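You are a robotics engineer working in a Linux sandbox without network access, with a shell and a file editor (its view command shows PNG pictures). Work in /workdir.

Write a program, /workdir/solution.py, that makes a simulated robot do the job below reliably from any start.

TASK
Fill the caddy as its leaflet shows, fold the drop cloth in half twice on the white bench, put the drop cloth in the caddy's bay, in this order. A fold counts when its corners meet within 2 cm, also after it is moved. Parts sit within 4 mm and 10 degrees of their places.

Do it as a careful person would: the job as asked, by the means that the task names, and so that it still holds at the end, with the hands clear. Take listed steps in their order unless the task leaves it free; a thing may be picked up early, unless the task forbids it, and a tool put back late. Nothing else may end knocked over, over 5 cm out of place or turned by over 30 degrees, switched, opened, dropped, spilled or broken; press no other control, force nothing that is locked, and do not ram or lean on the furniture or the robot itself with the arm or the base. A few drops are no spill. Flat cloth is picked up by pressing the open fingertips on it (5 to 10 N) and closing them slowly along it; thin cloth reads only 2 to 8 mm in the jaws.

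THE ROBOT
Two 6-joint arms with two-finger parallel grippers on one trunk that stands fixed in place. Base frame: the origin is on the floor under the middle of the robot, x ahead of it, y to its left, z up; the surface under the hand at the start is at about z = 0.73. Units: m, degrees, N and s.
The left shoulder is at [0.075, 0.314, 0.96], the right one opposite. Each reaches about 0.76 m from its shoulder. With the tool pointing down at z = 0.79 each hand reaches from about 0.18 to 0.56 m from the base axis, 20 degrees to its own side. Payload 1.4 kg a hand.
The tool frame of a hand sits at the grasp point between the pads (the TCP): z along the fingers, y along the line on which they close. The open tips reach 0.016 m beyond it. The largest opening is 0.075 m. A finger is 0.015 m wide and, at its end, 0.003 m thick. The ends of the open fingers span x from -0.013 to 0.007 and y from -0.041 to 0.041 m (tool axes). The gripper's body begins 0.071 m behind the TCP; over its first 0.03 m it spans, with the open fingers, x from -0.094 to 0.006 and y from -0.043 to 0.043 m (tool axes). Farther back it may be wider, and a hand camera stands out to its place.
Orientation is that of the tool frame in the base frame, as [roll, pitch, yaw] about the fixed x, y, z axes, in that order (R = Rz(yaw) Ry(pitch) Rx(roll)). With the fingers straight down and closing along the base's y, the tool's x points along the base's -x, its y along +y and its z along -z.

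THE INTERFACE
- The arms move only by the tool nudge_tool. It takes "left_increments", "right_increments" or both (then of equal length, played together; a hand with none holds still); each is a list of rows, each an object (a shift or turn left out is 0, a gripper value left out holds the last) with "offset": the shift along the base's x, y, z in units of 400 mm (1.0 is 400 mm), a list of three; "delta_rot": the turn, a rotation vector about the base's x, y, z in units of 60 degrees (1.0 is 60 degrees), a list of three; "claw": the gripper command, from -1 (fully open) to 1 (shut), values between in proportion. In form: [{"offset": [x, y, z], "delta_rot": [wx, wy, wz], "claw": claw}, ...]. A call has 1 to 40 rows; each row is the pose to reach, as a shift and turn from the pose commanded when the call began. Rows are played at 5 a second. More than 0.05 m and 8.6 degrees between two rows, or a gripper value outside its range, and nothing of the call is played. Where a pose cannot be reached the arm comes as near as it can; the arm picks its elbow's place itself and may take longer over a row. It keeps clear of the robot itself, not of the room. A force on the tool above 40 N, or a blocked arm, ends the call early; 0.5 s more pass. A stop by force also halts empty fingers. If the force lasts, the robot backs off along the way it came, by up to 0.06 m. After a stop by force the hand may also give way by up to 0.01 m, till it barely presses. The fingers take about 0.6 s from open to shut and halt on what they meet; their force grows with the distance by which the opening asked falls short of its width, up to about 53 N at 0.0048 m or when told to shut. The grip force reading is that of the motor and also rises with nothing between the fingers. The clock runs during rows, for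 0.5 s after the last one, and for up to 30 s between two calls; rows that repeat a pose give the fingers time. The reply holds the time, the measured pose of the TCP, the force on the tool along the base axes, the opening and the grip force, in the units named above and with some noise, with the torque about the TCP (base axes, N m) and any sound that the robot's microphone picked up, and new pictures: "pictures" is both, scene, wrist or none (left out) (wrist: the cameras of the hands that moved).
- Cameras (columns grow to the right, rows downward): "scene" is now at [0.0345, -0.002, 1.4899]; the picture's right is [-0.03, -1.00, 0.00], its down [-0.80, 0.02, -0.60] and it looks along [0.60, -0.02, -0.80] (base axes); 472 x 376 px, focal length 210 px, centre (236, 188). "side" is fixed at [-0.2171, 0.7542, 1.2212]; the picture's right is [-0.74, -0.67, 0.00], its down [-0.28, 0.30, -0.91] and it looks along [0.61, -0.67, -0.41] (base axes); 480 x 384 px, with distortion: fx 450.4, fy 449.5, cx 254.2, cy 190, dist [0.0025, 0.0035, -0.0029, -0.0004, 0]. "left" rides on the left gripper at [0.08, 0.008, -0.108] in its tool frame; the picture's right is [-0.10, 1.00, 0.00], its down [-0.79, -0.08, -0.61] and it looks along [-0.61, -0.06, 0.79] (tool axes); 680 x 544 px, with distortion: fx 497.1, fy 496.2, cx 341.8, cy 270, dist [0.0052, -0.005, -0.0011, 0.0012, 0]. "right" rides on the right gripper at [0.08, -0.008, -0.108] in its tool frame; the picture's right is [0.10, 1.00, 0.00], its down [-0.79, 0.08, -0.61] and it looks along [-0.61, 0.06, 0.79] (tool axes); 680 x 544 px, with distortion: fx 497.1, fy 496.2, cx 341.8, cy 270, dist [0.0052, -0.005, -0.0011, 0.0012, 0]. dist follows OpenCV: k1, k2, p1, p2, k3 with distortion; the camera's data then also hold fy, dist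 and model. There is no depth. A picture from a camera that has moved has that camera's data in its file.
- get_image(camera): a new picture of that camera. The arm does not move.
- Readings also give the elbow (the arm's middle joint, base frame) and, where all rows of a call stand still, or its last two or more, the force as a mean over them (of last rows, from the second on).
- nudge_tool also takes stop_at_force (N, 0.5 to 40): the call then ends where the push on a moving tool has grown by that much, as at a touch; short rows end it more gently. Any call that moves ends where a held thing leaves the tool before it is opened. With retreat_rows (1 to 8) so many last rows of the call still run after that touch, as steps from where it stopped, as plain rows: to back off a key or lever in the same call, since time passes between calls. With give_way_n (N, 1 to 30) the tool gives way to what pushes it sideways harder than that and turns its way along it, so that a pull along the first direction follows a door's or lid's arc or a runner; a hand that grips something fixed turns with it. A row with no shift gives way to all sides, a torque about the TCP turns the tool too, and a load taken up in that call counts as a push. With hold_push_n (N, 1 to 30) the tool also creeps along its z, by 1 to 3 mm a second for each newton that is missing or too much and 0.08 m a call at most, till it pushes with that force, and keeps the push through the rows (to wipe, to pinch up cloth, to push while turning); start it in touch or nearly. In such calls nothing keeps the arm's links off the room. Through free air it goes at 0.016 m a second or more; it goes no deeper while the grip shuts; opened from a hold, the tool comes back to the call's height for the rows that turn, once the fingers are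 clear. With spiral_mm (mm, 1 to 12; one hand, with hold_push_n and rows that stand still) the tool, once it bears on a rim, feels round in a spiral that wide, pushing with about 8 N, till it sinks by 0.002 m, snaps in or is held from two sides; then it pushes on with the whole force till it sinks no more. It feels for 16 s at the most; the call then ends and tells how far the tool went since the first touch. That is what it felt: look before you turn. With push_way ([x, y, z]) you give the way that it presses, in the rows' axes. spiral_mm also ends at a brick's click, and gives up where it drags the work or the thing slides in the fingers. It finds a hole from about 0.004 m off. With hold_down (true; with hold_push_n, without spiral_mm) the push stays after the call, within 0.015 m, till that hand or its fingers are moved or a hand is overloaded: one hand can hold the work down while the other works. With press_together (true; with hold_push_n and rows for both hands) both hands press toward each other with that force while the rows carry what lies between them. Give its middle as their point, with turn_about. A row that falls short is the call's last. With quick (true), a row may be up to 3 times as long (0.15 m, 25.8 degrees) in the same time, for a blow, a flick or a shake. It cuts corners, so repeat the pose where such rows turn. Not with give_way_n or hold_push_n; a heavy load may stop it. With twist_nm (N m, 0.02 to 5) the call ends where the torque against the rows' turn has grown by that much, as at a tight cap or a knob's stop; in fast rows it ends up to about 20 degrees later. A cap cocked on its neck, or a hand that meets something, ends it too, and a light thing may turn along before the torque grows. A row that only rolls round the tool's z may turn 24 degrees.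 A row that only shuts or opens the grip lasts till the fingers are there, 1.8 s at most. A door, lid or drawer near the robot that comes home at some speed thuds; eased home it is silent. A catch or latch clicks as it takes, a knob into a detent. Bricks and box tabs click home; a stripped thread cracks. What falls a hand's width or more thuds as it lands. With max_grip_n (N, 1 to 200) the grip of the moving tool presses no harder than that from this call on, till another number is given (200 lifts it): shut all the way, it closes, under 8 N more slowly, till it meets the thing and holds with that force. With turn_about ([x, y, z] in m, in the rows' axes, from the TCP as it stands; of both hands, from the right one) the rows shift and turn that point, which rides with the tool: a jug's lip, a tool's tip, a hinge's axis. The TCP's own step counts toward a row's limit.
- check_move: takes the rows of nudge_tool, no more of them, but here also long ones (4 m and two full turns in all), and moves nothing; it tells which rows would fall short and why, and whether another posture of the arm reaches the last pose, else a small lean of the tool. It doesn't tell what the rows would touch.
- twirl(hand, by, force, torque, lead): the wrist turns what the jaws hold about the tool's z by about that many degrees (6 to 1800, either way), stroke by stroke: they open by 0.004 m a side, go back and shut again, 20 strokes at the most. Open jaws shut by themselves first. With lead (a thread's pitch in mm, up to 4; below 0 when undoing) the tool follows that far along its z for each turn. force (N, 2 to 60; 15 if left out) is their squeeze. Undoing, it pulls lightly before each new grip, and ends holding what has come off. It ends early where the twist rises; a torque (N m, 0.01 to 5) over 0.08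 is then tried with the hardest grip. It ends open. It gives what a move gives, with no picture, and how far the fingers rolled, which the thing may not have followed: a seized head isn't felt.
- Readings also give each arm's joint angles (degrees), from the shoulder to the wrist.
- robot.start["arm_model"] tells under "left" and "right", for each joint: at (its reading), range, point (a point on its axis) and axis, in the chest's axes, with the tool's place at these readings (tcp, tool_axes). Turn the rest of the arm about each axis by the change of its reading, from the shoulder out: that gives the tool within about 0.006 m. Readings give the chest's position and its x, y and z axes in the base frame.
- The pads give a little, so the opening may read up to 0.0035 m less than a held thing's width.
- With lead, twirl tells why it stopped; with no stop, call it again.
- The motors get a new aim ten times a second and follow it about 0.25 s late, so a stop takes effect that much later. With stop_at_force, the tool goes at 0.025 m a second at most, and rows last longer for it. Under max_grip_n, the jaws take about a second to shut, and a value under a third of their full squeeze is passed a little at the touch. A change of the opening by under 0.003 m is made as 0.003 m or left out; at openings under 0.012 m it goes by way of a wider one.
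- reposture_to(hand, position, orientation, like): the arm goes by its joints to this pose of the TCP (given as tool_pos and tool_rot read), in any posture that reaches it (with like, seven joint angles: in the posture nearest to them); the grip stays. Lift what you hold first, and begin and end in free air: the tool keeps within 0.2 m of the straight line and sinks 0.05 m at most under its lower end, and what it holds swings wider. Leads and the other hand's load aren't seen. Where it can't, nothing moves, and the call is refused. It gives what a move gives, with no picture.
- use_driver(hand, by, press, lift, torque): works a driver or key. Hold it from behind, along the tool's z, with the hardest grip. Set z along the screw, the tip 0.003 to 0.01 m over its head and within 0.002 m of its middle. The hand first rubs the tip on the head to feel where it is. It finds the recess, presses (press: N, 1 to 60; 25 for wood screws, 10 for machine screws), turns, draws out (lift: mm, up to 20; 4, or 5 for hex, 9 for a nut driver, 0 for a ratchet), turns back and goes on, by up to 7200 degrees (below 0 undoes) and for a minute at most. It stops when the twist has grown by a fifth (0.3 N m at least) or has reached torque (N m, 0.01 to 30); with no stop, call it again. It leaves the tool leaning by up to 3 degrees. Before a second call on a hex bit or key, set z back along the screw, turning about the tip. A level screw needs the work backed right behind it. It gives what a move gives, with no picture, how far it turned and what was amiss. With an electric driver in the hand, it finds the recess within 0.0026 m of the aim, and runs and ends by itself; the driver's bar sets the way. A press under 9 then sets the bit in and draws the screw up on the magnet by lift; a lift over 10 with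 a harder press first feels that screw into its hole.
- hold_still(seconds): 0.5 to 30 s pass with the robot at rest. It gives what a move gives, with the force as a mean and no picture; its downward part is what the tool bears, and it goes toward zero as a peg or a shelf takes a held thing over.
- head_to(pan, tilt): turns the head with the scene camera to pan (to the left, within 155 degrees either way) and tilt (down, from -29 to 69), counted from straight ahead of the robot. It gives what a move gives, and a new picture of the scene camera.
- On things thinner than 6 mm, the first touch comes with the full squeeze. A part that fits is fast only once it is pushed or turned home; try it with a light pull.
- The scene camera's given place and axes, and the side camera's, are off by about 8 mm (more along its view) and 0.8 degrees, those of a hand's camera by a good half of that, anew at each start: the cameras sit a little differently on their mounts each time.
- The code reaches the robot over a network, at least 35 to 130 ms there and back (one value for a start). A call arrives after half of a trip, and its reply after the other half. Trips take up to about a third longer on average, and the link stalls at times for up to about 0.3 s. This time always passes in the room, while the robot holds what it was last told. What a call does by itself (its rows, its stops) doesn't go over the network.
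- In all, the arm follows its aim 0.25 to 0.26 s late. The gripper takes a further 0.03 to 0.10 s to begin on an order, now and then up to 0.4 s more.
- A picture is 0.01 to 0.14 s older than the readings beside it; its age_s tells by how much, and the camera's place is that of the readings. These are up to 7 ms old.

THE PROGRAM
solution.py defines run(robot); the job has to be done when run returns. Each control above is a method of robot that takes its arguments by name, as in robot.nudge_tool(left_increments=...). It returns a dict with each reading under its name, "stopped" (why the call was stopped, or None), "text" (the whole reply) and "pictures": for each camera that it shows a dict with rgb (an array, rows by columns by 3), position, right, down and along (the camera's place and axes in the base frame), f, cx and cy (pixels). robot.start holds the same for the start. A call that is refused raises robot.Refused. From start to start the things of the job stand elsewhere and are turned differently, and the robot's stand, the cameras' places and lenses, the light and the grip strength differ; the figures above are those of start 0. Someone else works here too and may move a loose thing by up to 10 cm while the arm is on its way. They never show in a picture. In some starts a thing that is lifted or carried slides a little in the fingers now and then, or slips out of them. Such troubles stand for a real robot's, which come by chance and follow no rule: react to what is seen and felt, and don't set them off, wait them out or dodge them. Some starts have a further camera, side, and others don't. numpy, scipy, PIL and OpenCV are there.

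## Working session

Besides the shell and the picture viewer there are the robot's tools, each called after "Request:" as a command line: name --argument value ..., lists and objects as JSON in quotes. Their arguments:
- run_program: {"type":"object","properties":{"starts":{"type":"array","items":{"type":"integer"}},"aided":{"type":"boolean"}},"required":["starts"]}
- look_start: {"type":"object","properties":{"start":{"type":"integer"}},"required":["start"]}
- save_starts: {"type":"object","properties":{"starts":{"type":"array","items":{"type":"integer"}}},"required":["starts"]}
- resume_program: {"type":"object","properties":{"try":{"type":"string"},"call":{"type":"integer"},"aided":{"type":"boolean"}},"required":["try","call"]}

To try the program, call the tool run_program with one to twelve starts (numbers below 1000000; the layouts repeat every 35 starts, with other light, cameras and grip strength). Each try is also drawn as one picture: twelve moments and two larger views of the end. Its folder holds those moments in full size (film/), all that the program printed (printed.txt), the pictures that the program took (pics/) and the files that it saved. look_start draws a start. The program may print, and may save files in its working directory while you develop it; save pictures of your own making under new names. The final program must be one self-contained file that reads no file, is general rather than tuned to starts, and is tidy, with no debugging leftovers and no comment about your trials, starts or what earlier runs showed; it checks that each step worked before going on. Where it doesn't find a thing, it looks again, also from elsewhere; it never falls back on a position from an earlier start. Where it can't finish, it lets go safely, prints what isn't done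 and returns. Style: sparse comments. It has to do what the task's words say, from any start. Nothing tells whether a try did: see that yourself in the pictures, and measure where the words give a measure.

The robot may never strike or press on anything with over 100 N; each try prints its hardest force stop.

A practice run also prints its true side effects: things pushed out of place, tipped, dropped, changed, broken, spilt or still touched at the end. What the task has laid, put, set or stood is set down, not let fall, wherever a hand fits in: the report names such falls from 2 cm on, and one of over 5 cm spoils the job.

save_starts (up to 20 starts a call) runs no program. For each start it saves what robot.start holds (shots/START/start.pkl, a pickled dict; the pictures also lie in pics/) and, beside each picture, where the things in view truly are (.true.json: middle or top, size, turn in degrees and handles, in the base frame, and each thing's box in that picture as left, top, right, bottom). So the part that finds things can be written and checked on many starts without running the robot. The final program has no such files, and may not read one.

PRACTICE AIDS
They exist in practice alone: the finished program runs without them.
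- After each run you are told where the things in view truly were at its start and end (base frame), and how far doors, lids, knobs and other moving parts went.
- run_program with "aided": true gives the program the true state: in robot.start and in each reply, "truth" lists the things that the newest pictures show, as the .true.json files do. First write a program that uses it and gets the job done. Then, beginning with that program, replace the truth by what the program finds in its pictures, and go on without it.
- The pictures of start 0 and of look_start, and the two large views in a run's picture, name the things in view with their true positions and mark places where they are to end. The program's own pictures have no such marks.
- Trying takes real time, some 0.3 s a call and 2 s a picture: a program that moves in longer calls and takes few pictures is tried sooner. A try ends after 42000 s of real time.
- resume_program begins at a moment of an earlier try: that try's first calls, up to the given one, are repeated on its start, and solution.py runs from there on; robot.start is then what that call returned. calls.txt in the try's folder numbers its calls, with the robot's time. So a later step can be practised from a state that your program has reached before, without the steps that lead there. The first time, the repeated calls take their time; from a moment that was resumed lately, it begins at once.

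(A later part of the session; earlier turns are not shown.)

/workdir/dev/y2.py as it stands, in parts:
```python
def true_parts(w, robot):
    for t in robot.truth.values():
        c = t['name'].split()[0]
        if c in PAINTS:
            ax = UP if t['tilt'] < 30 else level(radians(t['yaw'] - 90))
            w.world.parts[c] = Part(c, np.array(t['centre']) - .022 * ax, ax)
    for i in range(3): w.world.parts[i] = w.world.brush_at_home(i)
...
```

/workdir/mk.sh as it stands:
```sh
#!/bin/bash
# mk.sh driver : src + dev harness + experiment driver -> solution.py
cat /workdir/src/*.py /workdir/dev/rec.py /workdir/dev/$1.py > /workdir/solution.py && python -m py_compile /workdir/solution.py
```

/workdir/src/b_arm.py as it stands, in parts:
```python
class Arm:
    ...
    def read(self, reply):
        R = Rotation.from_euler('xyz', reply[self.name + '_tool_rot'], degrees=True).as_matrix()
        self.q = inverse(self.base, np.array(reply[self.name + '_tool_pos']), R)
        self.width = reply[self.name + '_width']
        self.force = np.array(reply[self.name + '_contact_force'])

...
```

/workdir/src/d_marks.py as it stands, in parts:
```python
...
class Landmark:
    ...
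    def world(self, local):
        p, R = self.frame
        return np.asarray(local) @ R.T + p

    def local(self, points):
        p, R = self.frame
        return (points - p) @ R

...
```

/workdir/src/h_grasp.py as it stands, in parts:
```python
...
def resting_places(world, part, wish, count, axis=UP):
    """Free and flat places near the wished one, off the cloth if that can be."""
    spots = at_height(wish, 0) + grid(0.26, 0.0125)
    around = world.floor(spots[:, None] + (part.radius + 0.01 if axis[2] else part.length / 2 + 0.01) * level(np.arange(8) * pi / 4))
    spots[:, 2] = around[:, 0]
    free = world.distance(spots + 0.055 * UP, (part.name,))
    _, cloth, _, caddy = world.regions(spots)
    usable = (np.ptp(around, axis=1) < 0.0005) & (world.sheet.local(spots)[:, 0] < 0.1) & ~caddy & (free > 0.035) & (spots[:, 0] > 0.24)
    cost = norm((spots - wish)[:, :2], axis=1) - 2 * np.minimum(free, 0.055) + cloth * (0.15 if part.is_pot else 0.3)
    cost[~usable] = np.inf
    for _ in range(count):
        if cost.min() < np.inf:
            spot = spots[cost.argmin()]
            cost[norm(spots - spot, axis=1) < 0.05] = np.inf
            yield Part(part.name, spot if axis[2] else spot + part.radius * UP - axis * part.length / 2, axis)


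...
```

```bash
cd /workdir && sed -i "s/        if c in PAINTS:/        if 'pot' in t['name']:/" dev/y2.py; export OMP_NUM_THREADS=1; python3 dev/dry2.py y2 0 1 2 3 4 5 6 7 9 12 13 16 | grep -v '^TRIAL.*err' | uniq -c | cut -c1-160 | head -60
```

```text
      1 -- 0
      1 MOVE 0 left pitch 25 lean 0.00 [0.28 0.   0.73] t 4
      1 MOVE 0 right pitch 25 lean 0.19 [ 0.4086 -0.2244  0.736 ] t 25
      1 real 4 sim 130.8 done {0}
      1 -- 1
      1 MOVE green right pitch 25 lean 0.19 [ 0.2909 -0.4486  0.736 ] t 4
      1 real 1 sim 107.2 done {'green'}
      1 -- 2
      1 MOVE 1 left pitch 25 lean 0.00 [ 0.33   -0.1375  0.73  ] t 4
      1 MOVE 1 right pitch 25 lean 0.19 [ 0.4344 -0.4685  0.736 ] t 26
      1 real 3 sim 133.00000000000003 done {1}
      1 -- 3
      1 MOVE blue right pitch 40 lean -0.19 [ 0.621  -0.4149  0.736 ] t 4
      1 real 1 sim 106.20000000000002 done {'blue'}
      1 -- 4
      1 MOVE 1 left pitch 35 lean 0.19 [ 0.2712 -0.2746  0.736 ] t 4
      2 TRIAL - skipped
      1 TRIAL o skipped
      2 TRIAL - skipped
      1 TRIAL o skipped
      1 real 1 sim 66.19999999999999 done {1}
      1 -- 5
      1 MOVE blue left pitch 25 lean 0.00 [ 0.33 -0.05  0.73] t 4
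      1 MOVE blue right pitch 25 lean 0.19 [ 0.6268 -0.2162  0.736 ] t 24
      2 TRIAL - skipped
      1 TRIAL o skipped
      2 TRIAL - skipped
      1 TRIAL o skipped
      1 real 2 sim 88.8 done {'blue'}
      1 -- 6
      1 MOVE black right pitch 35 lean 0.19 [ 0.4867 -0.3008  0.736 ] t 4
      1 real 1 sim 105.80000000000001 done {'black'}
      1 -- 7
      1 MOVE red left pitch 25 lean 0.19 [ 0.3167 -0.2221  0.736 ] t 4
      2 TRIAL - skipped
      1 TRIAL o skipped
      2 TRIAL - skipped
      1 TRIAL o skipped
      1 real 1 sim 64.0 done {'red'}
      1 -- 9
      1 MOVE 2 left pitch 25 lean 0.00 [0.2425 0.075  0.73  ] t 4
      1 MOVE 2 right pitch 25 lean 0.19 [ 0.3185 -0.3894  0.736 ] t 25
      1 real 4 sim 133.4 done {2}
      1 -- 12
      1 MOVE green right pitch 25 lean 0.19 [ 0.3608 -0.3623  0.736 ] t 4
      1 real 1 sim 106.80000000000001 done {'green'}
      1 -- 13
      1 MOVE 0 left pitch 30 lean 0.19 [ 0.3682 -0.1933  0.736 ] t 4
      2 TRIAL - skipped
      1 TRIAL o skipped
      2 TRIAL - skipped
      1 TRIAL o skipped
      1 real 1 sim 67.19999999999999 done {0}
      1 -- 16
      1 MOVE white right pitch 45 lean -0.19 [ 0.6514 -0.4394  0.736 ] t 4
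      1 real 1 sim 109.80000000000001 done {'white'}
```

```bash
cd /workdir && python3 - <<'EOF'
s=open('src/h_grasp.py').read()
s=s.replace("(world.sheet.local(spots)[:, 0] < 0.1) & ~caddy & (free > 0.035) & (spots[:, 0] > 0.24)","(np.abs(world.sheet.local(spots)[:, 0] + 0.035) < 0.135) & ~caddy & (free > 0.035)")
open('src/h_grasp.py','w').write(s)
EOF
export OMP_NUM_THREADS=1; python3 dev/t_plan.py 0 1 2 3 4 5 6 7 8 9 > /tmp/o1 & python3 dev/t_plan.py 10 11 12 13 14 15 16 17 18 19 > /tmp/o2; wait; cat /tmp/o1 /tmp/o2 | sed 's/^\([0-9]* [0-9]*s\).*|0 /\1 0 /' ; grep -c 'FAIL' /tmp/o1 /tmp/o2; python3 dev/dry2.py y2 0 2 9 | grep -v '^TRIAL' | cut -c1-160; ./mk.sh y2
```

```text
0 10s 0 l35+|1 l35+|2 l35+
1 14s 0 l25b r25+|1 l25b r35+|2 r45-
2 18s 0 l25b r25+|1 l25b r35+|2 l25b r35+
3 12s 0 l25b r25+|1 l25b r35+|2 r45-
4 7s 0 l25b r25+|1 l35+|2 l30+
5 15s 0 l25b r25+|1 l25b r25+|2 l35+
6 18s 0 l25b r25+|1 l25b r35+|2 l25b r25+
7 17s 0 l25b r25+|1 l25b r35+|2 l25b r35+
8 17s 0 l25b r25+|1 l25b r35+|2 l25b r35+
9 15s 0 l25b r25+|1 l25b r30+|2 l25b r30+
10 16s 0 l25b r25+|1 l25b r35+|2 l25b r25+
11 19s 0 l25b r25+|1 l25b r30+|2 l25b r30+
12 13s 0 l25b r25+|1 l25b r35+|2 l25b r35+
13 4s 0 l30+|1 l30+|2 l30+
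14 12s 0 l25b r25+|1 l25b r30+|2 l25b r35+
15 17s 0 l25b r25+|1 l25b r25+|2 l25b r25+
16 12s 0 l25b r25+|1 r45-|2 r35+
17 9s 0 l25b r25+|1 l35+|2 l25+
18 16s 0 l25b r25+|1 l25b r25+|2 l25b r25+
19 17s 0 l25b r25+|1 l25b r25+|2 l25b r25+
/tmp/o1:0
/tmp/o2:0
-- 0
MOVE 0 left pitch 25 lean 0.00 [ 0.33   -0.0875  0.73  ] t 4
MOVE 0 right pitch 25 lean 0.19 [ 0.4086 -0.2244  0.736 ] t 26
real 5 sim 130.60000000000002 done {0}
-- 2
MOVE 1 left pitch 25 lean 0.00 [ 0.33   -0.1375  0.73  ] t 4
MOVE 1 right pitch 25 lean 0.19 [ 0.4344 -0.4685  0.736 ] t 26
real 4 sim 133.00000000000003 done {1}
-- 9
MOVE 2 left pitch 25 lean 0.00 [ 0.33  -0.175  0.73 ] t 4
MOVE 2 right pitch 25 lean 0.19 [ 0.3185 -0.3894  0.736 ] t 25
real 5 sim 131.4 done {2}
```

Request:
run_program --starts '[0,1,2,3,4,5,6,7,9,12,13,16]' --aided true

```text
start 0: the program ran to its end; ended at 32 s after 13 calls; force stops 0; side effects: none; picture: runs/015_start0/film.png
truly, at the start (base frame, m): paint caddy middle [0.477, -0.334, 0.748], turned 174.0 degrees; red paint pot middle [0.37, 0.204, 0.746], turned 5.0 degrees; yellow paint pot middle [0.491, 0.382, 0.764], turned -98.0 degrees; green paint pot middle [0.624, 0.397, 0.752], turned -158.0 degrees; blue paint pot middle [0.409, 0.296, 0.764], turned 72.0 degrees; white paint pot middle [0.642, 0.271, 0.752], turned -72.0 degrees; black paint pot middle [0.273, 0.393, 0.752], turned -167.0 degrees; stencil brush middle [0.566, 0.363, 0.791], turned -94.0 degrees; stencil brush middle [0.562, 0.311, 0.791], turned -94.0 degrees; stencil brush middle [0.558, 0.259, 0.791], turned -94.0 degrees; drop cloth middle [0.495, 0.08, 0.731], its own corners [[0.296, 0.226, 0.731], [0.297, -0.068, 0.731], [0.693, -0.066, 0.731],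 [0.693, 0.225, 0.731]], 99% lying open; white bench top [0.595, -0.17, 0.73], turned -90.0 degrees; caddy's bay top [0.471, -0.388, 0.736], turned 174.0 degrees; brown project board middle [0.457, 0.318, 0.745], turned -94.0 degrees
truly, at the end (base frame, m): paint caddy middle [0.477, -0.334, 0.748], turned 174.0 degrees; red paint pot middle [0.37, 0.204, 0.746], turned 5.0 degrees; yellow paint pot middle [0.491, 0.382, 0.764], turned -98.0 degrees; green paint pot middle [0.624, 0.397, 0.752], turned -158.0 degrees; blue paint pot middle [0.409, 0.296, 0.764], turned 72.0 degrees; white paint pot middle [0.642, 0.271, 0.752], turned -72.0 degrees; black paint pot middle [0.273, 0.393, 0.752], turned -167.0 degrees; stencil brush middle [0.345, -0.144, 0.737], turned -165.0 degrees; stencil brush middle [0.562, 0.311, 0.791], turned -94.0 degrees; stencil brush middle [0.558, 0.259, 0.791], turned -94.0 degrees; drop cloth middle [0.495, 0.08, 0.731], its own corners [[0.296, 0.226, 0.731], [0.297, -0.068, 0.731], [0.693, -0.066, 0.731], [0.693, 0.225, 0.731]], 99% lying open; white bench top [0.595, -0.17, 0.73], turned -90.0 degrees; caddy's bay top [0.471, -0.388, 0.736], turned 174.0 degrees; brown project board middle [0.457, 0.318, 0.745], turned -94.0 degrees

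start 1: the program ran to its end; ended at 35 s after 11 calls; force stops 0; side effects: none; picture: runs/015_start1/film.png
truly, at the start (base frame, m): paint caddy middle [0.388, -0.405, 0.748], turned -81.0 degrees; red paint pot middle [0.282, 0.275, 0.764], turned -7.0 degrees; yellow paint pot middle [0.55, 0.272, 0.745], turned 87.0 degrees; green paint pot middle [0.23, 0.196, 0.764], turned 110.0 degrees; blue paint pot middle [0.359, 0.35, 0.752], turned -53.0 degrees; black paint pot middle [0.302, 0.342, 0.752], turned 129.0 degrees; stencil brush middle [0.475, 0.298, 0.791], turned -90.0 degrees; stencil brush middle [0.475, 0.246, 0.791], turned -90.0 degrees; stencil brush middle [0.475, 0.194, 0.791], turned -90.0 degrees; drop cloth middle [0.395, -0.02, 0.731], its own corners [[0.195, 0.127, 0.731], [0.197, -0.168, 0.731], [0.593, -0.166, 0.731], [0.593, 0.125, 0.731]], 99% lying open; white bench top [0.495, -0.27, 0.73], turned -90.0 degrees; caddy's bay top [0.442, -0.397, 0.736], turned -81.0 degrees; brown project board middle [0.37, 0.245, 0.745], turned -90.0 degrees; paint caddy leaflet middle [0.714, -0.039, 0.863], turned -90.0 degrees
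truly, at the end (base frame, m): paint caddy middle [0.388, -0.405, 0.748], turned -81.0 degrees; red paint pot middle [0.282, 0.275, 0.764], turned -7.0 degrees; yellow paint pot middle [0.55, 0.272, 0.745], turned 87.0 degrees; green paint pot middle [0.167, 0.179, 0.745], turned 85.0 degrees; blue paint pot middle [0.359, 0.35, 0.752], turned -53.0 degrees; white paint pot middle [0.17, 0.306, 0.752], turned 88.0 degrees; black paint pot middle [0.302, 0.342, 0.752], turned 129.0 degrees; stencil brush middle [0.475, 0.298, 0.791], turned -90.0 degrees; stencil brush middle [0.475, 0.246, 0.791], turned -90.0 degrees; stencil brush middle [0.475, 0.194, 0.791], turned -90.0 degrees; drop cloth middle [0.395, -0.02, 0.731], its own corners [[0.195, 0.127, 0.731], [0.197, -0.168, 0.731], [0.593, -0.166, 0.731], [0.593, 0.125, 0.731]], 99% lying open; white bench top [0.495, -0.27, 0.73], turned -90.0 degrees; caddy's bay top [0.442, -0.397, 0.736], turned -81.0 degrees; brown project board middle [0.37, 0.245, 0.745], turned -90.0 degrees

start 2: the program ran to its end; ended at 152 s after 48 calls; force stops 0; side effects: kit brush1 is still touched; picture: runs/015_start2/film.png
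truly, at the start (base frame, m): paint caddy middle [0.532, -0.352, 0.748], turned -73.0 degrees; red paint pot middle [0.638, 0.333, 0.745], turned 95.0 degrees; yellow paint pot middle [0.51, 0.31, 0.764], turned 71.0 degrees; green paint pot middle [0.354, 0.388, 0.745], turned 7.0 degrees; blue paint pot middle [0.295, 0.261, 0.752], turned -104.0 degrees; white paint pot middle [0.542, 0.205, 0.752], turned -159.0 degrees; black paint pot middle [0.552, 0.422, 0.752], turned 22.0 degrees; stencil brush middle [0.557, 0.351, 0.791], turned -84.0 degrees; stencil brush middle [0.563, 0.3, 0.791], turned -84.0 degrees; stencil brush middle [0.568, 0.248, 0.791], turned -84.0 degrees; drop cloth middle [0.445, 0.03, 0.731], its own corners [[0.245, 0.177, 0.731], [0.247, -0.118, 0.731], [0.643, -0.116, 0.731], [0.643, 0.175, 0.731]], 99% lying open; white bench top [0.545, -0.22, 0.73], turned -90.0 degrees; caddy's bay top [0.585, -0.336, 0.736], turned -73.0 degrees; brown project board middle [0.459, 0.288, 0.745], turned -84.0 degrees
truly, at the end (base frame, m): paint caddy middle [0.532, -0.351, 0.748], turned -73.0 degrees; red paint pot middle [0.638, 0.333, 0.745], turned 95.0 degrees; yellow paint pot middle [0.51, 0.31, 0.764], turned 71.0 degrees; green paint pot middle [0.354, 0.388, 0.745], turned 7.0 degrees; blue paint pot middle [0.295, 0.261, 0.752], turned -104.0 degrees; white paint pot middle [0.542, 0.205, 0.752], turned -159.0 degrees; black paint pot middle [0.552, 0.422, 0.752], turned 22.0 degrees; stencil brush middle [0.557, 0.351, 0.791], turned -84.0 degrees; stencil brush middle [0.432, -0.472, 0.802], turned 167.0 degrees; stencil brush middle [0.568, 0.248, 0.791], turned -84.0 degrees; drop cloth middle [0.445, 0.03, 0.731], its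 own corners [[0.245, 0.177, 0.731], [0.247, -0.118, 0.731], [0.643, -0.116, 0.731], [0.643, 0.175, 0.731]], 99% lying open; white bench top [0.545, -0.22, 0.73], turned -90.0 degrees; caddy's bay top [0.584, -0.335, 0.736], turned -73.0 degrees

start 3: the program ran to its end; ended at 21 s after 7 calls; force stops 0; side effects: kit pot3 is still touched; picture: runs/015_start3/film.png
truly, at the start (base frame, m): paint caddy middle [0.483, -0.323, 0.748], turned 82.0 degrees; red paint pot middle [0.518, 0.361, 0.752], turned 51.0 degrees; yellow paint pot middle [0.646, 0.196, 0.752], turned -145.0 degrees; green paint pot middle [0.62, 0.272, 0.752], turned 55.0 degrees; blue paint pot middle [0.488, 0.179, 0.764], turned -91.0 degrees; white paint pot middle [0.393, 0.356, 0.745], turned 176.0 degrees; black paint pot middle [0.305, 0.362, 0.752], turned -56.0 degrees; stencil brush middle [0.543, 0.273, 0.791], turned -94.0 degrees; stencil brush middle [0.539, 0.221, 0.791], turned -94.0 degrees; stencil brush middle [0.535, 0.169, 0.791], turned -94.0 degrees; drop cloth middle [0.495, -0.02, 0.731], its own corners [[0.295, 0.127, 0.731], [0.297, -0.168, 0.731], [0.693, -0.166, 0.731], [0.693, 0.125, 0.731]], 99% lying open; white bench top [0.595, -0.27, 0.73], turned -90.0 degrees; caddy's bay top [0.428, -0.316, 0.736], turned 82.0 degrees; brown project board middle [0.434, 0.229, 0.745], turned -94.0 degrees
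truly, at the end (base frame, m): paint caddy middle [0.483, -0.323, 0.748], turned 82.0 degrees; red paint pot middle [0.518, 0.361, 0.752], turned 51.0 degrees; yellow paint pot middle [0.646, 0.196, 0.752], turned -145.0 degrees; green paint pot middle [0.62, 0.272, 0.752], turned 55.0 degrees; blue paint pot middle [0.494, 0.181, 0.777], turned -91.0 degrees; white paint pot middle [0.393, 0.356, 0.745], turned 176.0 degrees; black paint pot middle [0.305, 0.362, 0.752], turned -56.0 degrees; stencil brush middle [0.543, 0.273, 0.791], turned -94.0 degrees; stencil brush middle [0.539, 0.221, 0.791], turned -94.0 degrees; stencil brush middle [0.535, 0.169, 0.791], turned -94.0 degrees; drop cloth middle [0.495, -0.02, 0.731], its own corners [[0.295, 0.127, 0.731], [0.297, -0.168, 0.731], [0.693, -0.166, 0.731], [0.693, 0.125, 0.731]], 99% lying open; white bench top [0.595, -0.27, 0.73], turned -90.0 degrees; caddy's bay top [0.428, -0.316, 0.736], turned 82.0 degrees; brown project board middle [0.434, 0.229, 0.745], turned -94.0 degrees; paint caddy leaflet middle [0.819, 0.039, 0.863], turned -90.0 degrees; tile collage leaflet middle [0.664, 0.03, 0.508], turned -90.0 degrees
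ERR

start 4: the program ran to its end; ended at 96 s after 31 calls; force stops 0; side effects: kit brush1 is still touched; picture: runs/015_start4/film.png
truly, at the start (base frame, m): paint caddy middle [0.398, -0.36, 0.748], turned -153.0 degrees; red paint pot middle [0.535, 0.333, 0.752], turned 75.0 degrees; yellow paint pot middle [0.27, 0.401, 0.752], turned 2.0 degrees; green paint pot middle [0.279, 0.333, 0.764], turned 177.0 degrees; blue paint pot middle [0.203, 0.309, 0.764], turned -104.0 degrees; white paint pot middle [0.294, 0.187, 0.746], turned -6.0 degrees; black paint pot middle [0.481, 0.147, 0.746], turned 8.0 degrees; stencil brush middle [0.45, 0.336, 0.791], turned -98.0 degrees; stencil brush middle [0.443, 0.285, 0.791], turned -98.0 degrees; stencil brush middle [0.436, 0.233, 0.791], turned -98.0 degrees; drop cloth middle [0.406, 0.027, 0.731], its own corners [[0.209, 0.178, 0.731], [0.205, -0.117, 0.731], [0.601, -0.123, 0.731], [0.607, 0.167, 0.731]], 100% lying open; white bench top [0.495, -0.22, 0.73], turned -90.0 degrees; caddy's bay top [0.423, -0.409, 0.736], turned -153.0 degrees; brown project board middle [0.339, 0.299, 0.745], turned -98.0 degrees; paint caddy leaflet middle [0.718, 0.006, 0.863], turned -90.0 degrees
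truly, at the end (base frame, m): paint caddy middle [0.395, -0.352, 0.748], turned -155.0 degrees; red paint pot middle [0.535, 0.333, 0.752], turned 75.0 degrees; yellow paint pot middle [0.27, 0.401, 0.752], turned 2.0 degrees; green paint pot middle [0.279, 0.333, 0.764], turned 177.0 degrees; blue paint pot middle [0.203, 0.309, 0.764], turned -104.0 degrees; white paint pot middle [0.294, 0.187, 0.746], turned -6.0 degrees; black paint pot middle [0.481, 0.147, 0.746], turned 8.0 degrees; stencil brush middle [0.45, 0.336, 0.791], turned -98.0 degrees; stencil brush middle [0.269, -0.287, 0.822], turned -171.0 degrees; stencil brush middle [0.436, 0.233, 0.791], turned -98.0 degrees; drop cloth middle [0.406, 0.027, 0.731], its own corners [[0.209, 0.178, 0.731], [0.205, -0.117, 0.731], [0.601, -0.123, 0.731], [0.607, 0.167, 0.731]], 100% lying open; white bench top [0.495, -0.22, 0.73], turned -90.0 degrees; caddy's bay top [0.418, -0.402, 0.736], turned -155.0 degrees

start 5: the program ran to its end; ended at 100 s after 35 calls; force stops 0; side effects: kit pot3 is still touched; picture: runs/015_start5/film.png
truly, at the start (base frame, m): paint caddy middle [0.509, -0.343, 0.748], turned 167.0 degrees; red paint pot middle [0.387, 0.524, 0.752], turned 116.0 degrees; yellow paint pot middle [0.31, 0.499, 0.752], turned -164.0 degrees; green paint pot middle [0.612, 0.471, 0.745], turned -72.0 degrees; blue paint pot middle [0.448, 0.435, 0.764], turned 38.0 degrees; white paint pot middle [0.331, 0.28, 0.753], turned -127.0 degrees; black paint pot middle [0.325, 0.405, 0.764], turned 84.0 degrees; stencil brush middle [0.535, 0.432, 0.791], turned -87.0 degrees; stencil brush middle [0.538, 0.38, 0.791], turned -87.0 degrees; stencil brush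 middle [0.541, 0.328, 0.791], turned -87.0 degrees; drop cloth middle [0.445, 0.13, 0.731], its own corners [[0.245, 0.277, 0.731], [0.247, -0.018, 0.731], [0.643, -0.016, 0.731], [0.643, 0.275, 0.731]], 99% lying open; white bench top [0.545, -0.12, 0.73], turned -90.0 degrees; brown project board middle [0.433, 0.375, 0.745], turned -87.0 degrees
truly, at the end (base frame, m): paint caddy middle [0.509, -0.343, 0.748], turned 167.0 degrees; red paint pot middle [0.387, 0.524, 0.752], turned 116.0 degrees; yellow paint pot middle [0.31, 0.499, 0.752], turned -164.0 degrees; green paint pot middle [0.612, 0.471, 0.745], turned -72.0 degrees; blue paint pot middle [0.623, -0.203, 0.78], turned -63.0 degrees; white paint pot middle [0.331, 0.28, 0.753], turned -127.0 degrees; black paint pot middle [0.325, 0.405, 0.764], turned 84.0 degrees; stencil brush middle [0.535, 0.432, 0.791], turned -87.0 degrees; stencil brush middle [0.538, 0.38, 0.791], turned -87.0 degrees; stencil brush middle [0.541, 0.328, 0.791], turned -87.0 degrees; drop cloth middle [0.445, 0.13, 0.731], its own corners [[0.245, 0.277, 0.731], [0.247, -0.018, 0.731], [0.643, -0.016, 0.731], [0.643, 0.275, 0.731]], 99% lying open; white bench top [0.545, -0.12, 0.73], turned -90.0 degrees; caddy's bay top [0.497, -0.396, 0.736], turned 167.0 degrees; paint caddy leaflet middle [0.765, 0.169, 0.863], turned -90.0 degrees

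start 6: the program ran to its end; ended at 139 s after 47 calls; force stops 0; side effects: kit pot5 is still touched; picture: runs/015_start6/film.png
truly, at the start (base frame, m): paint caddy middle [0.516, -0.459, 0.748], turned -179.0 degrees; red paint pot middle [0.415, 0.311, 0.764], turned 32.0 degrees; yellow paint pot middle [0.267, 0.342, 0.752], turned 85.0 degrees; green paint pot middle [0.601, 0.346, 0.752], turned 9.0 degrees; blue paint pot middle [0.332, 0.358, 0.752], turned 160.0 degrees; white paint pot middle [0.623, 0.158, 0.752], turned -1.0 degrees; black paint pot middle [0.503, 0.158, 0.752], turned -47.0 degrees; stencil brush middle [0.55, 0.302, 0.791], turned -90.0 degrees; stencil brush middle [0.55, 0.25, 0.791], turned -90.0 degrees; stencil brush middle [0.55, 0.198, 0.791], turned -90.0 degrees; drop cloth middle [0.495, -0.02, 0.731], its own corners [[0.295, 0.127, 0.731], [0.297, -0.168, 0.731], [0.693, -0.166, 0.731], [0.693, 0.125, 0.731]], 99% lying open; white bench top [0.595, -0.27, 0.73], turned -90.0 degrees; caddy's bay top [0.517, -0.514, 0.736], turned -179.0 degrees; brown project board middle [0.445, 0.25, 0.745], turned -90.0 degrees
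truly, at the end (base frame, m): paint caddy middle [0.516, -0.459, 0.748], turned -179.0 degrees; red paint pot middle [0.415, 0.311, 0.764], turned 32.0 degrees; yellow paint pot middle [0.267, 0.342, 0.752], turned 85.0 degrees; green paint pot middle [0.601, 0.346, 0.752], turned 9.0 degrees; blue paint pot middle [0.332, 0.358, 0.752], turned 160.0 degrees; white paint pot middle [0.623, 0.158, 0.752], turned -1.0 degrees; black paint pot middle [0.492, -0.299, 0.776], turned -98.0 degrees; stencil brush middle [0.55, 0.302, 0.791], turned -90.0 degrees; stencil brush middle [0.55, 0.25, 0.791], turned -90.0 degrees; stencil brush middle [0.55, 0.198, 0.791], turned -90.0 degrees; drop cloth middle [0.495, -0.02, 0.731], its own corners [[0.295, 0.127, 0.731], [0.297, -0.168, 0.731], [0.693, -0.166, 0.731], [0.693, 0.125, 0.731]], 99% lying open; white bench top [0.595, -0.27, 0.73], turned -90.0 degrees; caddy's bay top [0.517, -0.514, 0.736], turned -179.0 degrees; paint caddy leaflet middle [0.811, -0.052, 0.863], turned -88.0 degrees

start 7: the program ran to its end; ended at 50 s after 18 calls; force stops 0; side effects: kit pot0 is still touched; picture: runs/015_start7/film.png
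truly, at the start (base frame, m): paint caddy middle [0.419, -0.316, 0.748], turned -94.0 degrees; red paint pot middle [0.333, 0.286, 0.764], turned 71.0 degrees; yellow paint pot middle [0.566, 0.276, 0.752], turned 147.0 degrees; green paint pot middle [0.38, 0.372, 0.752], turned 52.0 degrees; blue paint pot middle [0.483, 0.399, 0.752], turned -45.0 degrees; white paint pot middle [0.235, 0.415, 0.752], turned -143.0 degrees; black paint pot middle [0.268, 0.224, 0.764], turned -127.0 degrees; stencil brush middle [0.469, 0.334, 0.791], turned -85.0 degrees; stencil brush middle [0.474, 0.283, 0.791], turned -85.0 degrees; stencil brush middle [0.479, 0.231, 0.791], turned -85.0 degrees; drop cloth middle [0.431, 0.046, 0.732], its own corners [[0.24, 0.199, 0.75], [0.226, -0.092, 0.731], [0.623, -0.109, 0.731], [0.635, 0.181, 0.731]], 100% lying open; white bench top [0.545, -0.22, 0.73], turned -90.0 degrees; caddy's bay top [0.474, -0.319, 0.736], turned -94.0 degrees; brown project board middle [0.369, 0.273, 0.745], turned -85.0 degrees
truly, at the end (base frame, m): paint caddy middle [0.413, -0.303, 0.748], turned -94.0 degrees; red paint pot middle [0.311, -0.219, 0.758], turned 31.0 degrees; yellow paint pot middle [0.566, 0.276, 0.752], turned 147.0 degrees; green paint pot middle [0.38, 0.372, 0.752], turned 52.0 degrees; blue paint pot middle [0.483, 0.399, 0.752], turned -45.0 degrees; white paint pot middle [0.235, 0.415, 0.752], turned -143.0 degrees; black paint pot middle [0.268, 0.224, 0.764], turned -127.0 degrees; stencil brush middle [0.469, 0.334, 0.791], turned -85.0 degrees; stencil brush middle [0.474, 0.283, 0.791], turned -85.0 degrees; stencil brush middle [0.479, 0.231, 0.791], turned -85.0 degrees; drop cloth middle [0.431, 0.046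, 0.732], its own corners [[0.24, 0.199, 0.75], [0.226, -0.092, 0.731], [0.623, -0.109, 0.731], [0.635, 0.181, 0.731]], 100% lying open; white bench top [0.545, -0.22, 0.73], turned -90.0 degrees
ERR

start 9: the program ran to its end; ended at 78 s after 27 calls; force stops 0; side effects: kit brush2 is still touched; picture: runs/015_start9/film.png
truly, at the start (base frame, m): paint caddy middle [0.49, -0.295, 0.748], turned -86.0 degrees; red paint pot middle [0.347, 0.365, 0.752], turned 75.0 degrees; yellow paint pot middle [0.593, 0.386, 0.752], turned -2.0 degrees; green paint pot middle [0.468, 0.301, 0.764], turned -62.0 degrees; blue paint pot middle [0.326, 0.205, 0.764], turned -33.0 degrees; white paint pot middle [0.629, 0.299, 0.752], turned -100.0 degrees; black paint pot middle [0.463, 0.361, 0.752], turned 148.0 degrees; stencil brush middle [0.55, 0.302, 0.791], turned -90.0 degrees; stencil brush middle [0.55, 0.25, 0.791], turned -90.0 degrees; stencil brush middle [0.55, 0.198, 0.791], turned -90.0 degrees; drop cloth middle [0.462, -0.002, 0.731], its own corners [[0.263, 0.145, 0.731], [0.264, -0.15, 0.731], [0.66, -0.148, 0.731], [0.66, 0.142, 0.731]], 99% lying open; white bench top [0.595, -0.27, 0.73], turned -90.0 degrees; caddy's bay top [0.544, -0.291, 0.736], turned -86.0 degrees; brown project board middle [0.445, 0.25, 0.745], turned -90.0 degrees
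truly, at the end (base frame, m): paint caddy middle [0.489, -0.295, 0.748], turned -86.0 degrees; red paint pot middle [0.347, 0.365, 0.752], turned 75.0 degrees; yellow paint pot middle [0.593, 0.386, 0.752], turned -2.0 degrees; green paint pot middle [0.468, 0.301, 0.764], turned -62.0 degrees; blue paint pot middle [0.326, 0.205, 0.764], turned -33.0 degrees; white paint pot middle [0.629, 0.299, 0.752], turned -100.0 degrees; black paint pot middle [0.463, 0.361, 0.752], turned 148.0 degrees; stencil brush middle [0.55, 0.302, 0.791], turned -90.0 degrees; stencil brush middle [0.55, 0.25, 0.791], turned -90.0 degrees; stencil brush middle [0.324, -0.394, 0.803], turned 163.0 degrees; drop cloth middle [0.462, -0.002, 0.731], its own corners [[0.263, 0.145, 0.731], [0.264, -0.15, 0.731], [0.66, -0.148, 0.731], [0.66, 0.142, 0.731]], 99% lying open; white bench top [0.595, -0.27, 0.73], turned -90.0 degrees; caddy's bay top [0.544, -0.291, 0.736], turned -86.0 degrees

start 12: the program ran to its end; ended at 154 s after 45 calls; force stops 0; side effects: none; picture: runs/015_start12/film.png
truly, at the start (base frame, m): paint caddy middle [0.463, -0.342, 0.748], turned -95.0 degrees; red paint pot middle [0.3, 0.4, 0.752], turned 131.0 degrees; yellow paint pot middle [0.246, 0.281, 0.764], turned 99.0 degrees; green paint pot middle [0.268, 0.222, 0.764], turned -112.0 degrees; blue paint pot middle [0.575, 0.367, 0.752], turned 54.0 degrees; white paint pot middle [0.485, 0.413, 0.752], turned -81.0 degrees; black paint pot middle [0.553, 0.236, 0.752], turned -104.0 degrees; stencil brush middle [0.487, 0.341, 0.791], turned -87.0 degrees; stencil brush middle [0.49, 0.289, 0.791], turned -87.0 degrees; stencil brush middle [0.493, 0.237, 0.791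], turned -87.0 degrees; drop cloth middle [0.445, 0.03, 0.731], its own corners [[0.245, 0.177, 0.731], [0.247, -0.118, 0.731], [0.643, -0.116, 0.731], [0.643, 0.175, 0.731]], 99% lying open; white bench top [0.545, -0.22, 0.73], turned -90.0 degrees; caddy's bay top [0.518, -0.347, 0.736], turned -95.0 degrees; brown project board middle [0.385, 0.283, 0.745], turned -87.0 degrees
truly, at the end (base frame, m): paint caddy middle [0.463, -0.342, 0.748], turned -95.0 degrees; red paint pot middle [0.3, 0.4, 0.752], turned 131.0 degrees; yellow paint pot middle [0.246, 0.281, 0.764], turned 99.0 degrees; green paint pot middle [0.353, -0.363, 0.758], turned 167.0 degrees; blue paint pot middle [0.575, 0.367, 0.752], turned 54.0 degrees; white paint pot middle [0.485, 0.413, 0.752], turned -81.0 degrees; black paint pot middle [0.553, 0.236, 0.752], turned -104.0 degrees; stencil brush middle [0.487, 0.341, 0.791], turned -87.0 degrees; stencil brush middle [0.49, 0.289, 0.791], turned -87.0 degrees; stencil brush middle [0.493, 0.237, 0.791], turned -87.0 degrees; drop cloth middle [0.445, 0.03, 0.731], its own corners [[0.245, 0.177, 0.731], [0.247, -0.118, 0.731], [0.643, -0.116, 0.731], [0.643, 0.175, 0.731]], 99% lying open; white bench top [0.545, -0.22, 0.73], turned -90.0 degrees; caddy's bay top [0.518, -0.347, 0.736], turned -95.0 degrees

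start 13: the program ran to its end; ended at 69 s after 22 calls; force stops 0; side effects: kit brush0 is still touched; picture: runs/015_start13/film.png
truly, at the start (base frame, m): paint caddy middle [0.467, -0.285, 0.748], turned -172.0 degrees; red paint pot middle [0.314, 0.478, 0.752], turned 119.0 degrees; yellow paint pot middle [0.387, 0.371, 0.764], turned -169.0 degrees; green paint pot middle [0.574, 0.453, 0.752], turned -55.0 degrees; blue paint pot middle [0.566, 0.374, 0.752], turned -176.0 degrees; white paint pot middle [0.475, 0.53, 0.752], turned -91.0 degrees; black paint pot middle [0.427, 0.317, 0.764], turned -116.0 degrees; stencil brush middle [0.486, 0.424, 0.791], turned -94.0 degrees; stencil brush middle [0.483, 0.372, 0.791], turned -94.0 degrees; stencil brush middle [0.479, 0.32, 0.791], turned -94.0 degrees; drop cloth middle [0.445, 0.13, 0.731], its own corners [[0.245, 0.277, 0.731], [0.247, -0.018, 0.731], [0.643, -0.016, 0.731], [0.643, 0.275, 0.731]], 99% lying open; white bench top [0.545, -0.12, 0.73], turned -90.0 degrees; caddy's bay top [0.474, -0.34, 0.736], turned -172.0 degrees; brown project board middle [0.378, 0.38, 0.745], turned -94.0 degrees
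truly, at the end (base frame, m): paint caddy middle [0.467, -0.285, 0.748], turned -172.0 degrees; red paint pot middle [0.314, 0.478, 0.752], turned 119.0 degrees; yellow paint pot middle [0.388, 0.371, 0.764], turned -169.0 degrees; green paint pot middle [0.574, 0.453, 0.752], turned -55.0 degrees; blue paint pot middle [0.566, 0.374, 0.752], turned -176.0 degrees; white paint pot middle [0.475, 0.53, 0.752], turned -91.0 degrees; black paint pot middle [0.427, 0.317, 0.764], turned -116.0 degrees; stencil brush middle [0.375, -0.203, 0.804], turned -163.0 degrees; stencil brush middle [0.483, 0.372, 0.791], turned -94.0 degrees; stencil brush middle [0.479, 0.32, 0.791], turned -94.0 degrees; drop cloth middle [0.445, 0.13, 0.731], its own corners [[0.245, 0.277, 0.731], [0.247, -0.018, 0.731], [0.643, -0.016, 0.731], [0.643, 0.275, 0.731]], 99% lying open; caddy's bay top [0.474, -0.34, 0.736], turned -172.0 degrees

start 16: the program ran to its end; ended at 120 s after 37 calls; force stops 0; side effects: kit pot4 is still touched; picture: runs/015_start16/film.png
truly, at the start (base frame, m): paint caddy middle [0.483, -0.393, 0.748], turned 79.0 degrees; red paint pot middle [0.581, 0.352, 0.752], turned 19.0 degrees; yellow paint pot middle [0.272, 0.334, 0.752], turned 32.0 degrees; green paint pot middle [0.412, 0.368, 0.752], turned 144.0 degrees; blue paint pot middle [0.596, 0.193, 0.752], turned -18.0 degrees; white paint pot middle [0.401, 0.254, 0.764], turned 37.0 degrees; black paint pot middle [0.237, 0.202, 0.764], turned -17.0 degrees; stencil brush middle [0.474, 0.279, 0.791], turned -95.0 degrees; stencil brush middle [0.47, 0.227, 0.791], turned -95.0 degrees; stencil brush middle [0.466, 0.176, 0.791], turned -95.0 degrees; drop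 cloth middle [0.445, -0.02, 0.731], its own corners [[0.245, 0.127, 0.731], [0.247, -0.168, 0.731], [0.643, -0.166, 0.731], [0.643, 0.125, 0.731]], 99% lying open; white bench top [0.545, -0.27, 0.73], turned -90.0 degrees; caddy's bay top [0.429, -0.383, 0.736], turned 79.0 degrees; brown project board middle [0.365, 0.236, 0.745], turned -95.0 degrees
truly, at the end (base frame, m): paint caddy middle [0.483, -0.393, 0.748], turned 79.0 degrees; red paint pot middle [0.581, 0.352, 0.752], turned 19.0 degrees; yellow paint pot middle [0.272, 0.334, 0.752], turned 32.0 degrees; green paint pot middle [0.412, 0.368, 0.752], turned 144.0 degrees; blue paint pot middle [0.596, 0.193, 0.752], turned -18.0 degrees; white paint pot middle [0.641, -0.448, 0.782], turned -76.0 degrees; black paint pot middle [0.237, 0.202, 0.764], turned -17.0 degrees; stencil brush middle [0.474, 0.279, 0.791], turned -95.0 degrees; stencil brush middle [0.47, 0.227, 0.791], turned -95.0 degrees; stencil brush middle [0.466, 0.176, 0.791], turned -95.0 degrees; drop cloth middle [0.445, -0.02, 0.731], its own corners [[0.245, 0.127, 0.731], [0.247, -0.168, 0.731], [0.643, -0.166, 0.731], [0.643, 0.125, 0.731]], 99% lying open; white bench top [0.545, -0.27, 0.73], turned -90.0 degrees; caddy's bay top [0.429, -0.383, 0.736], turned 79.0 degrees
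```

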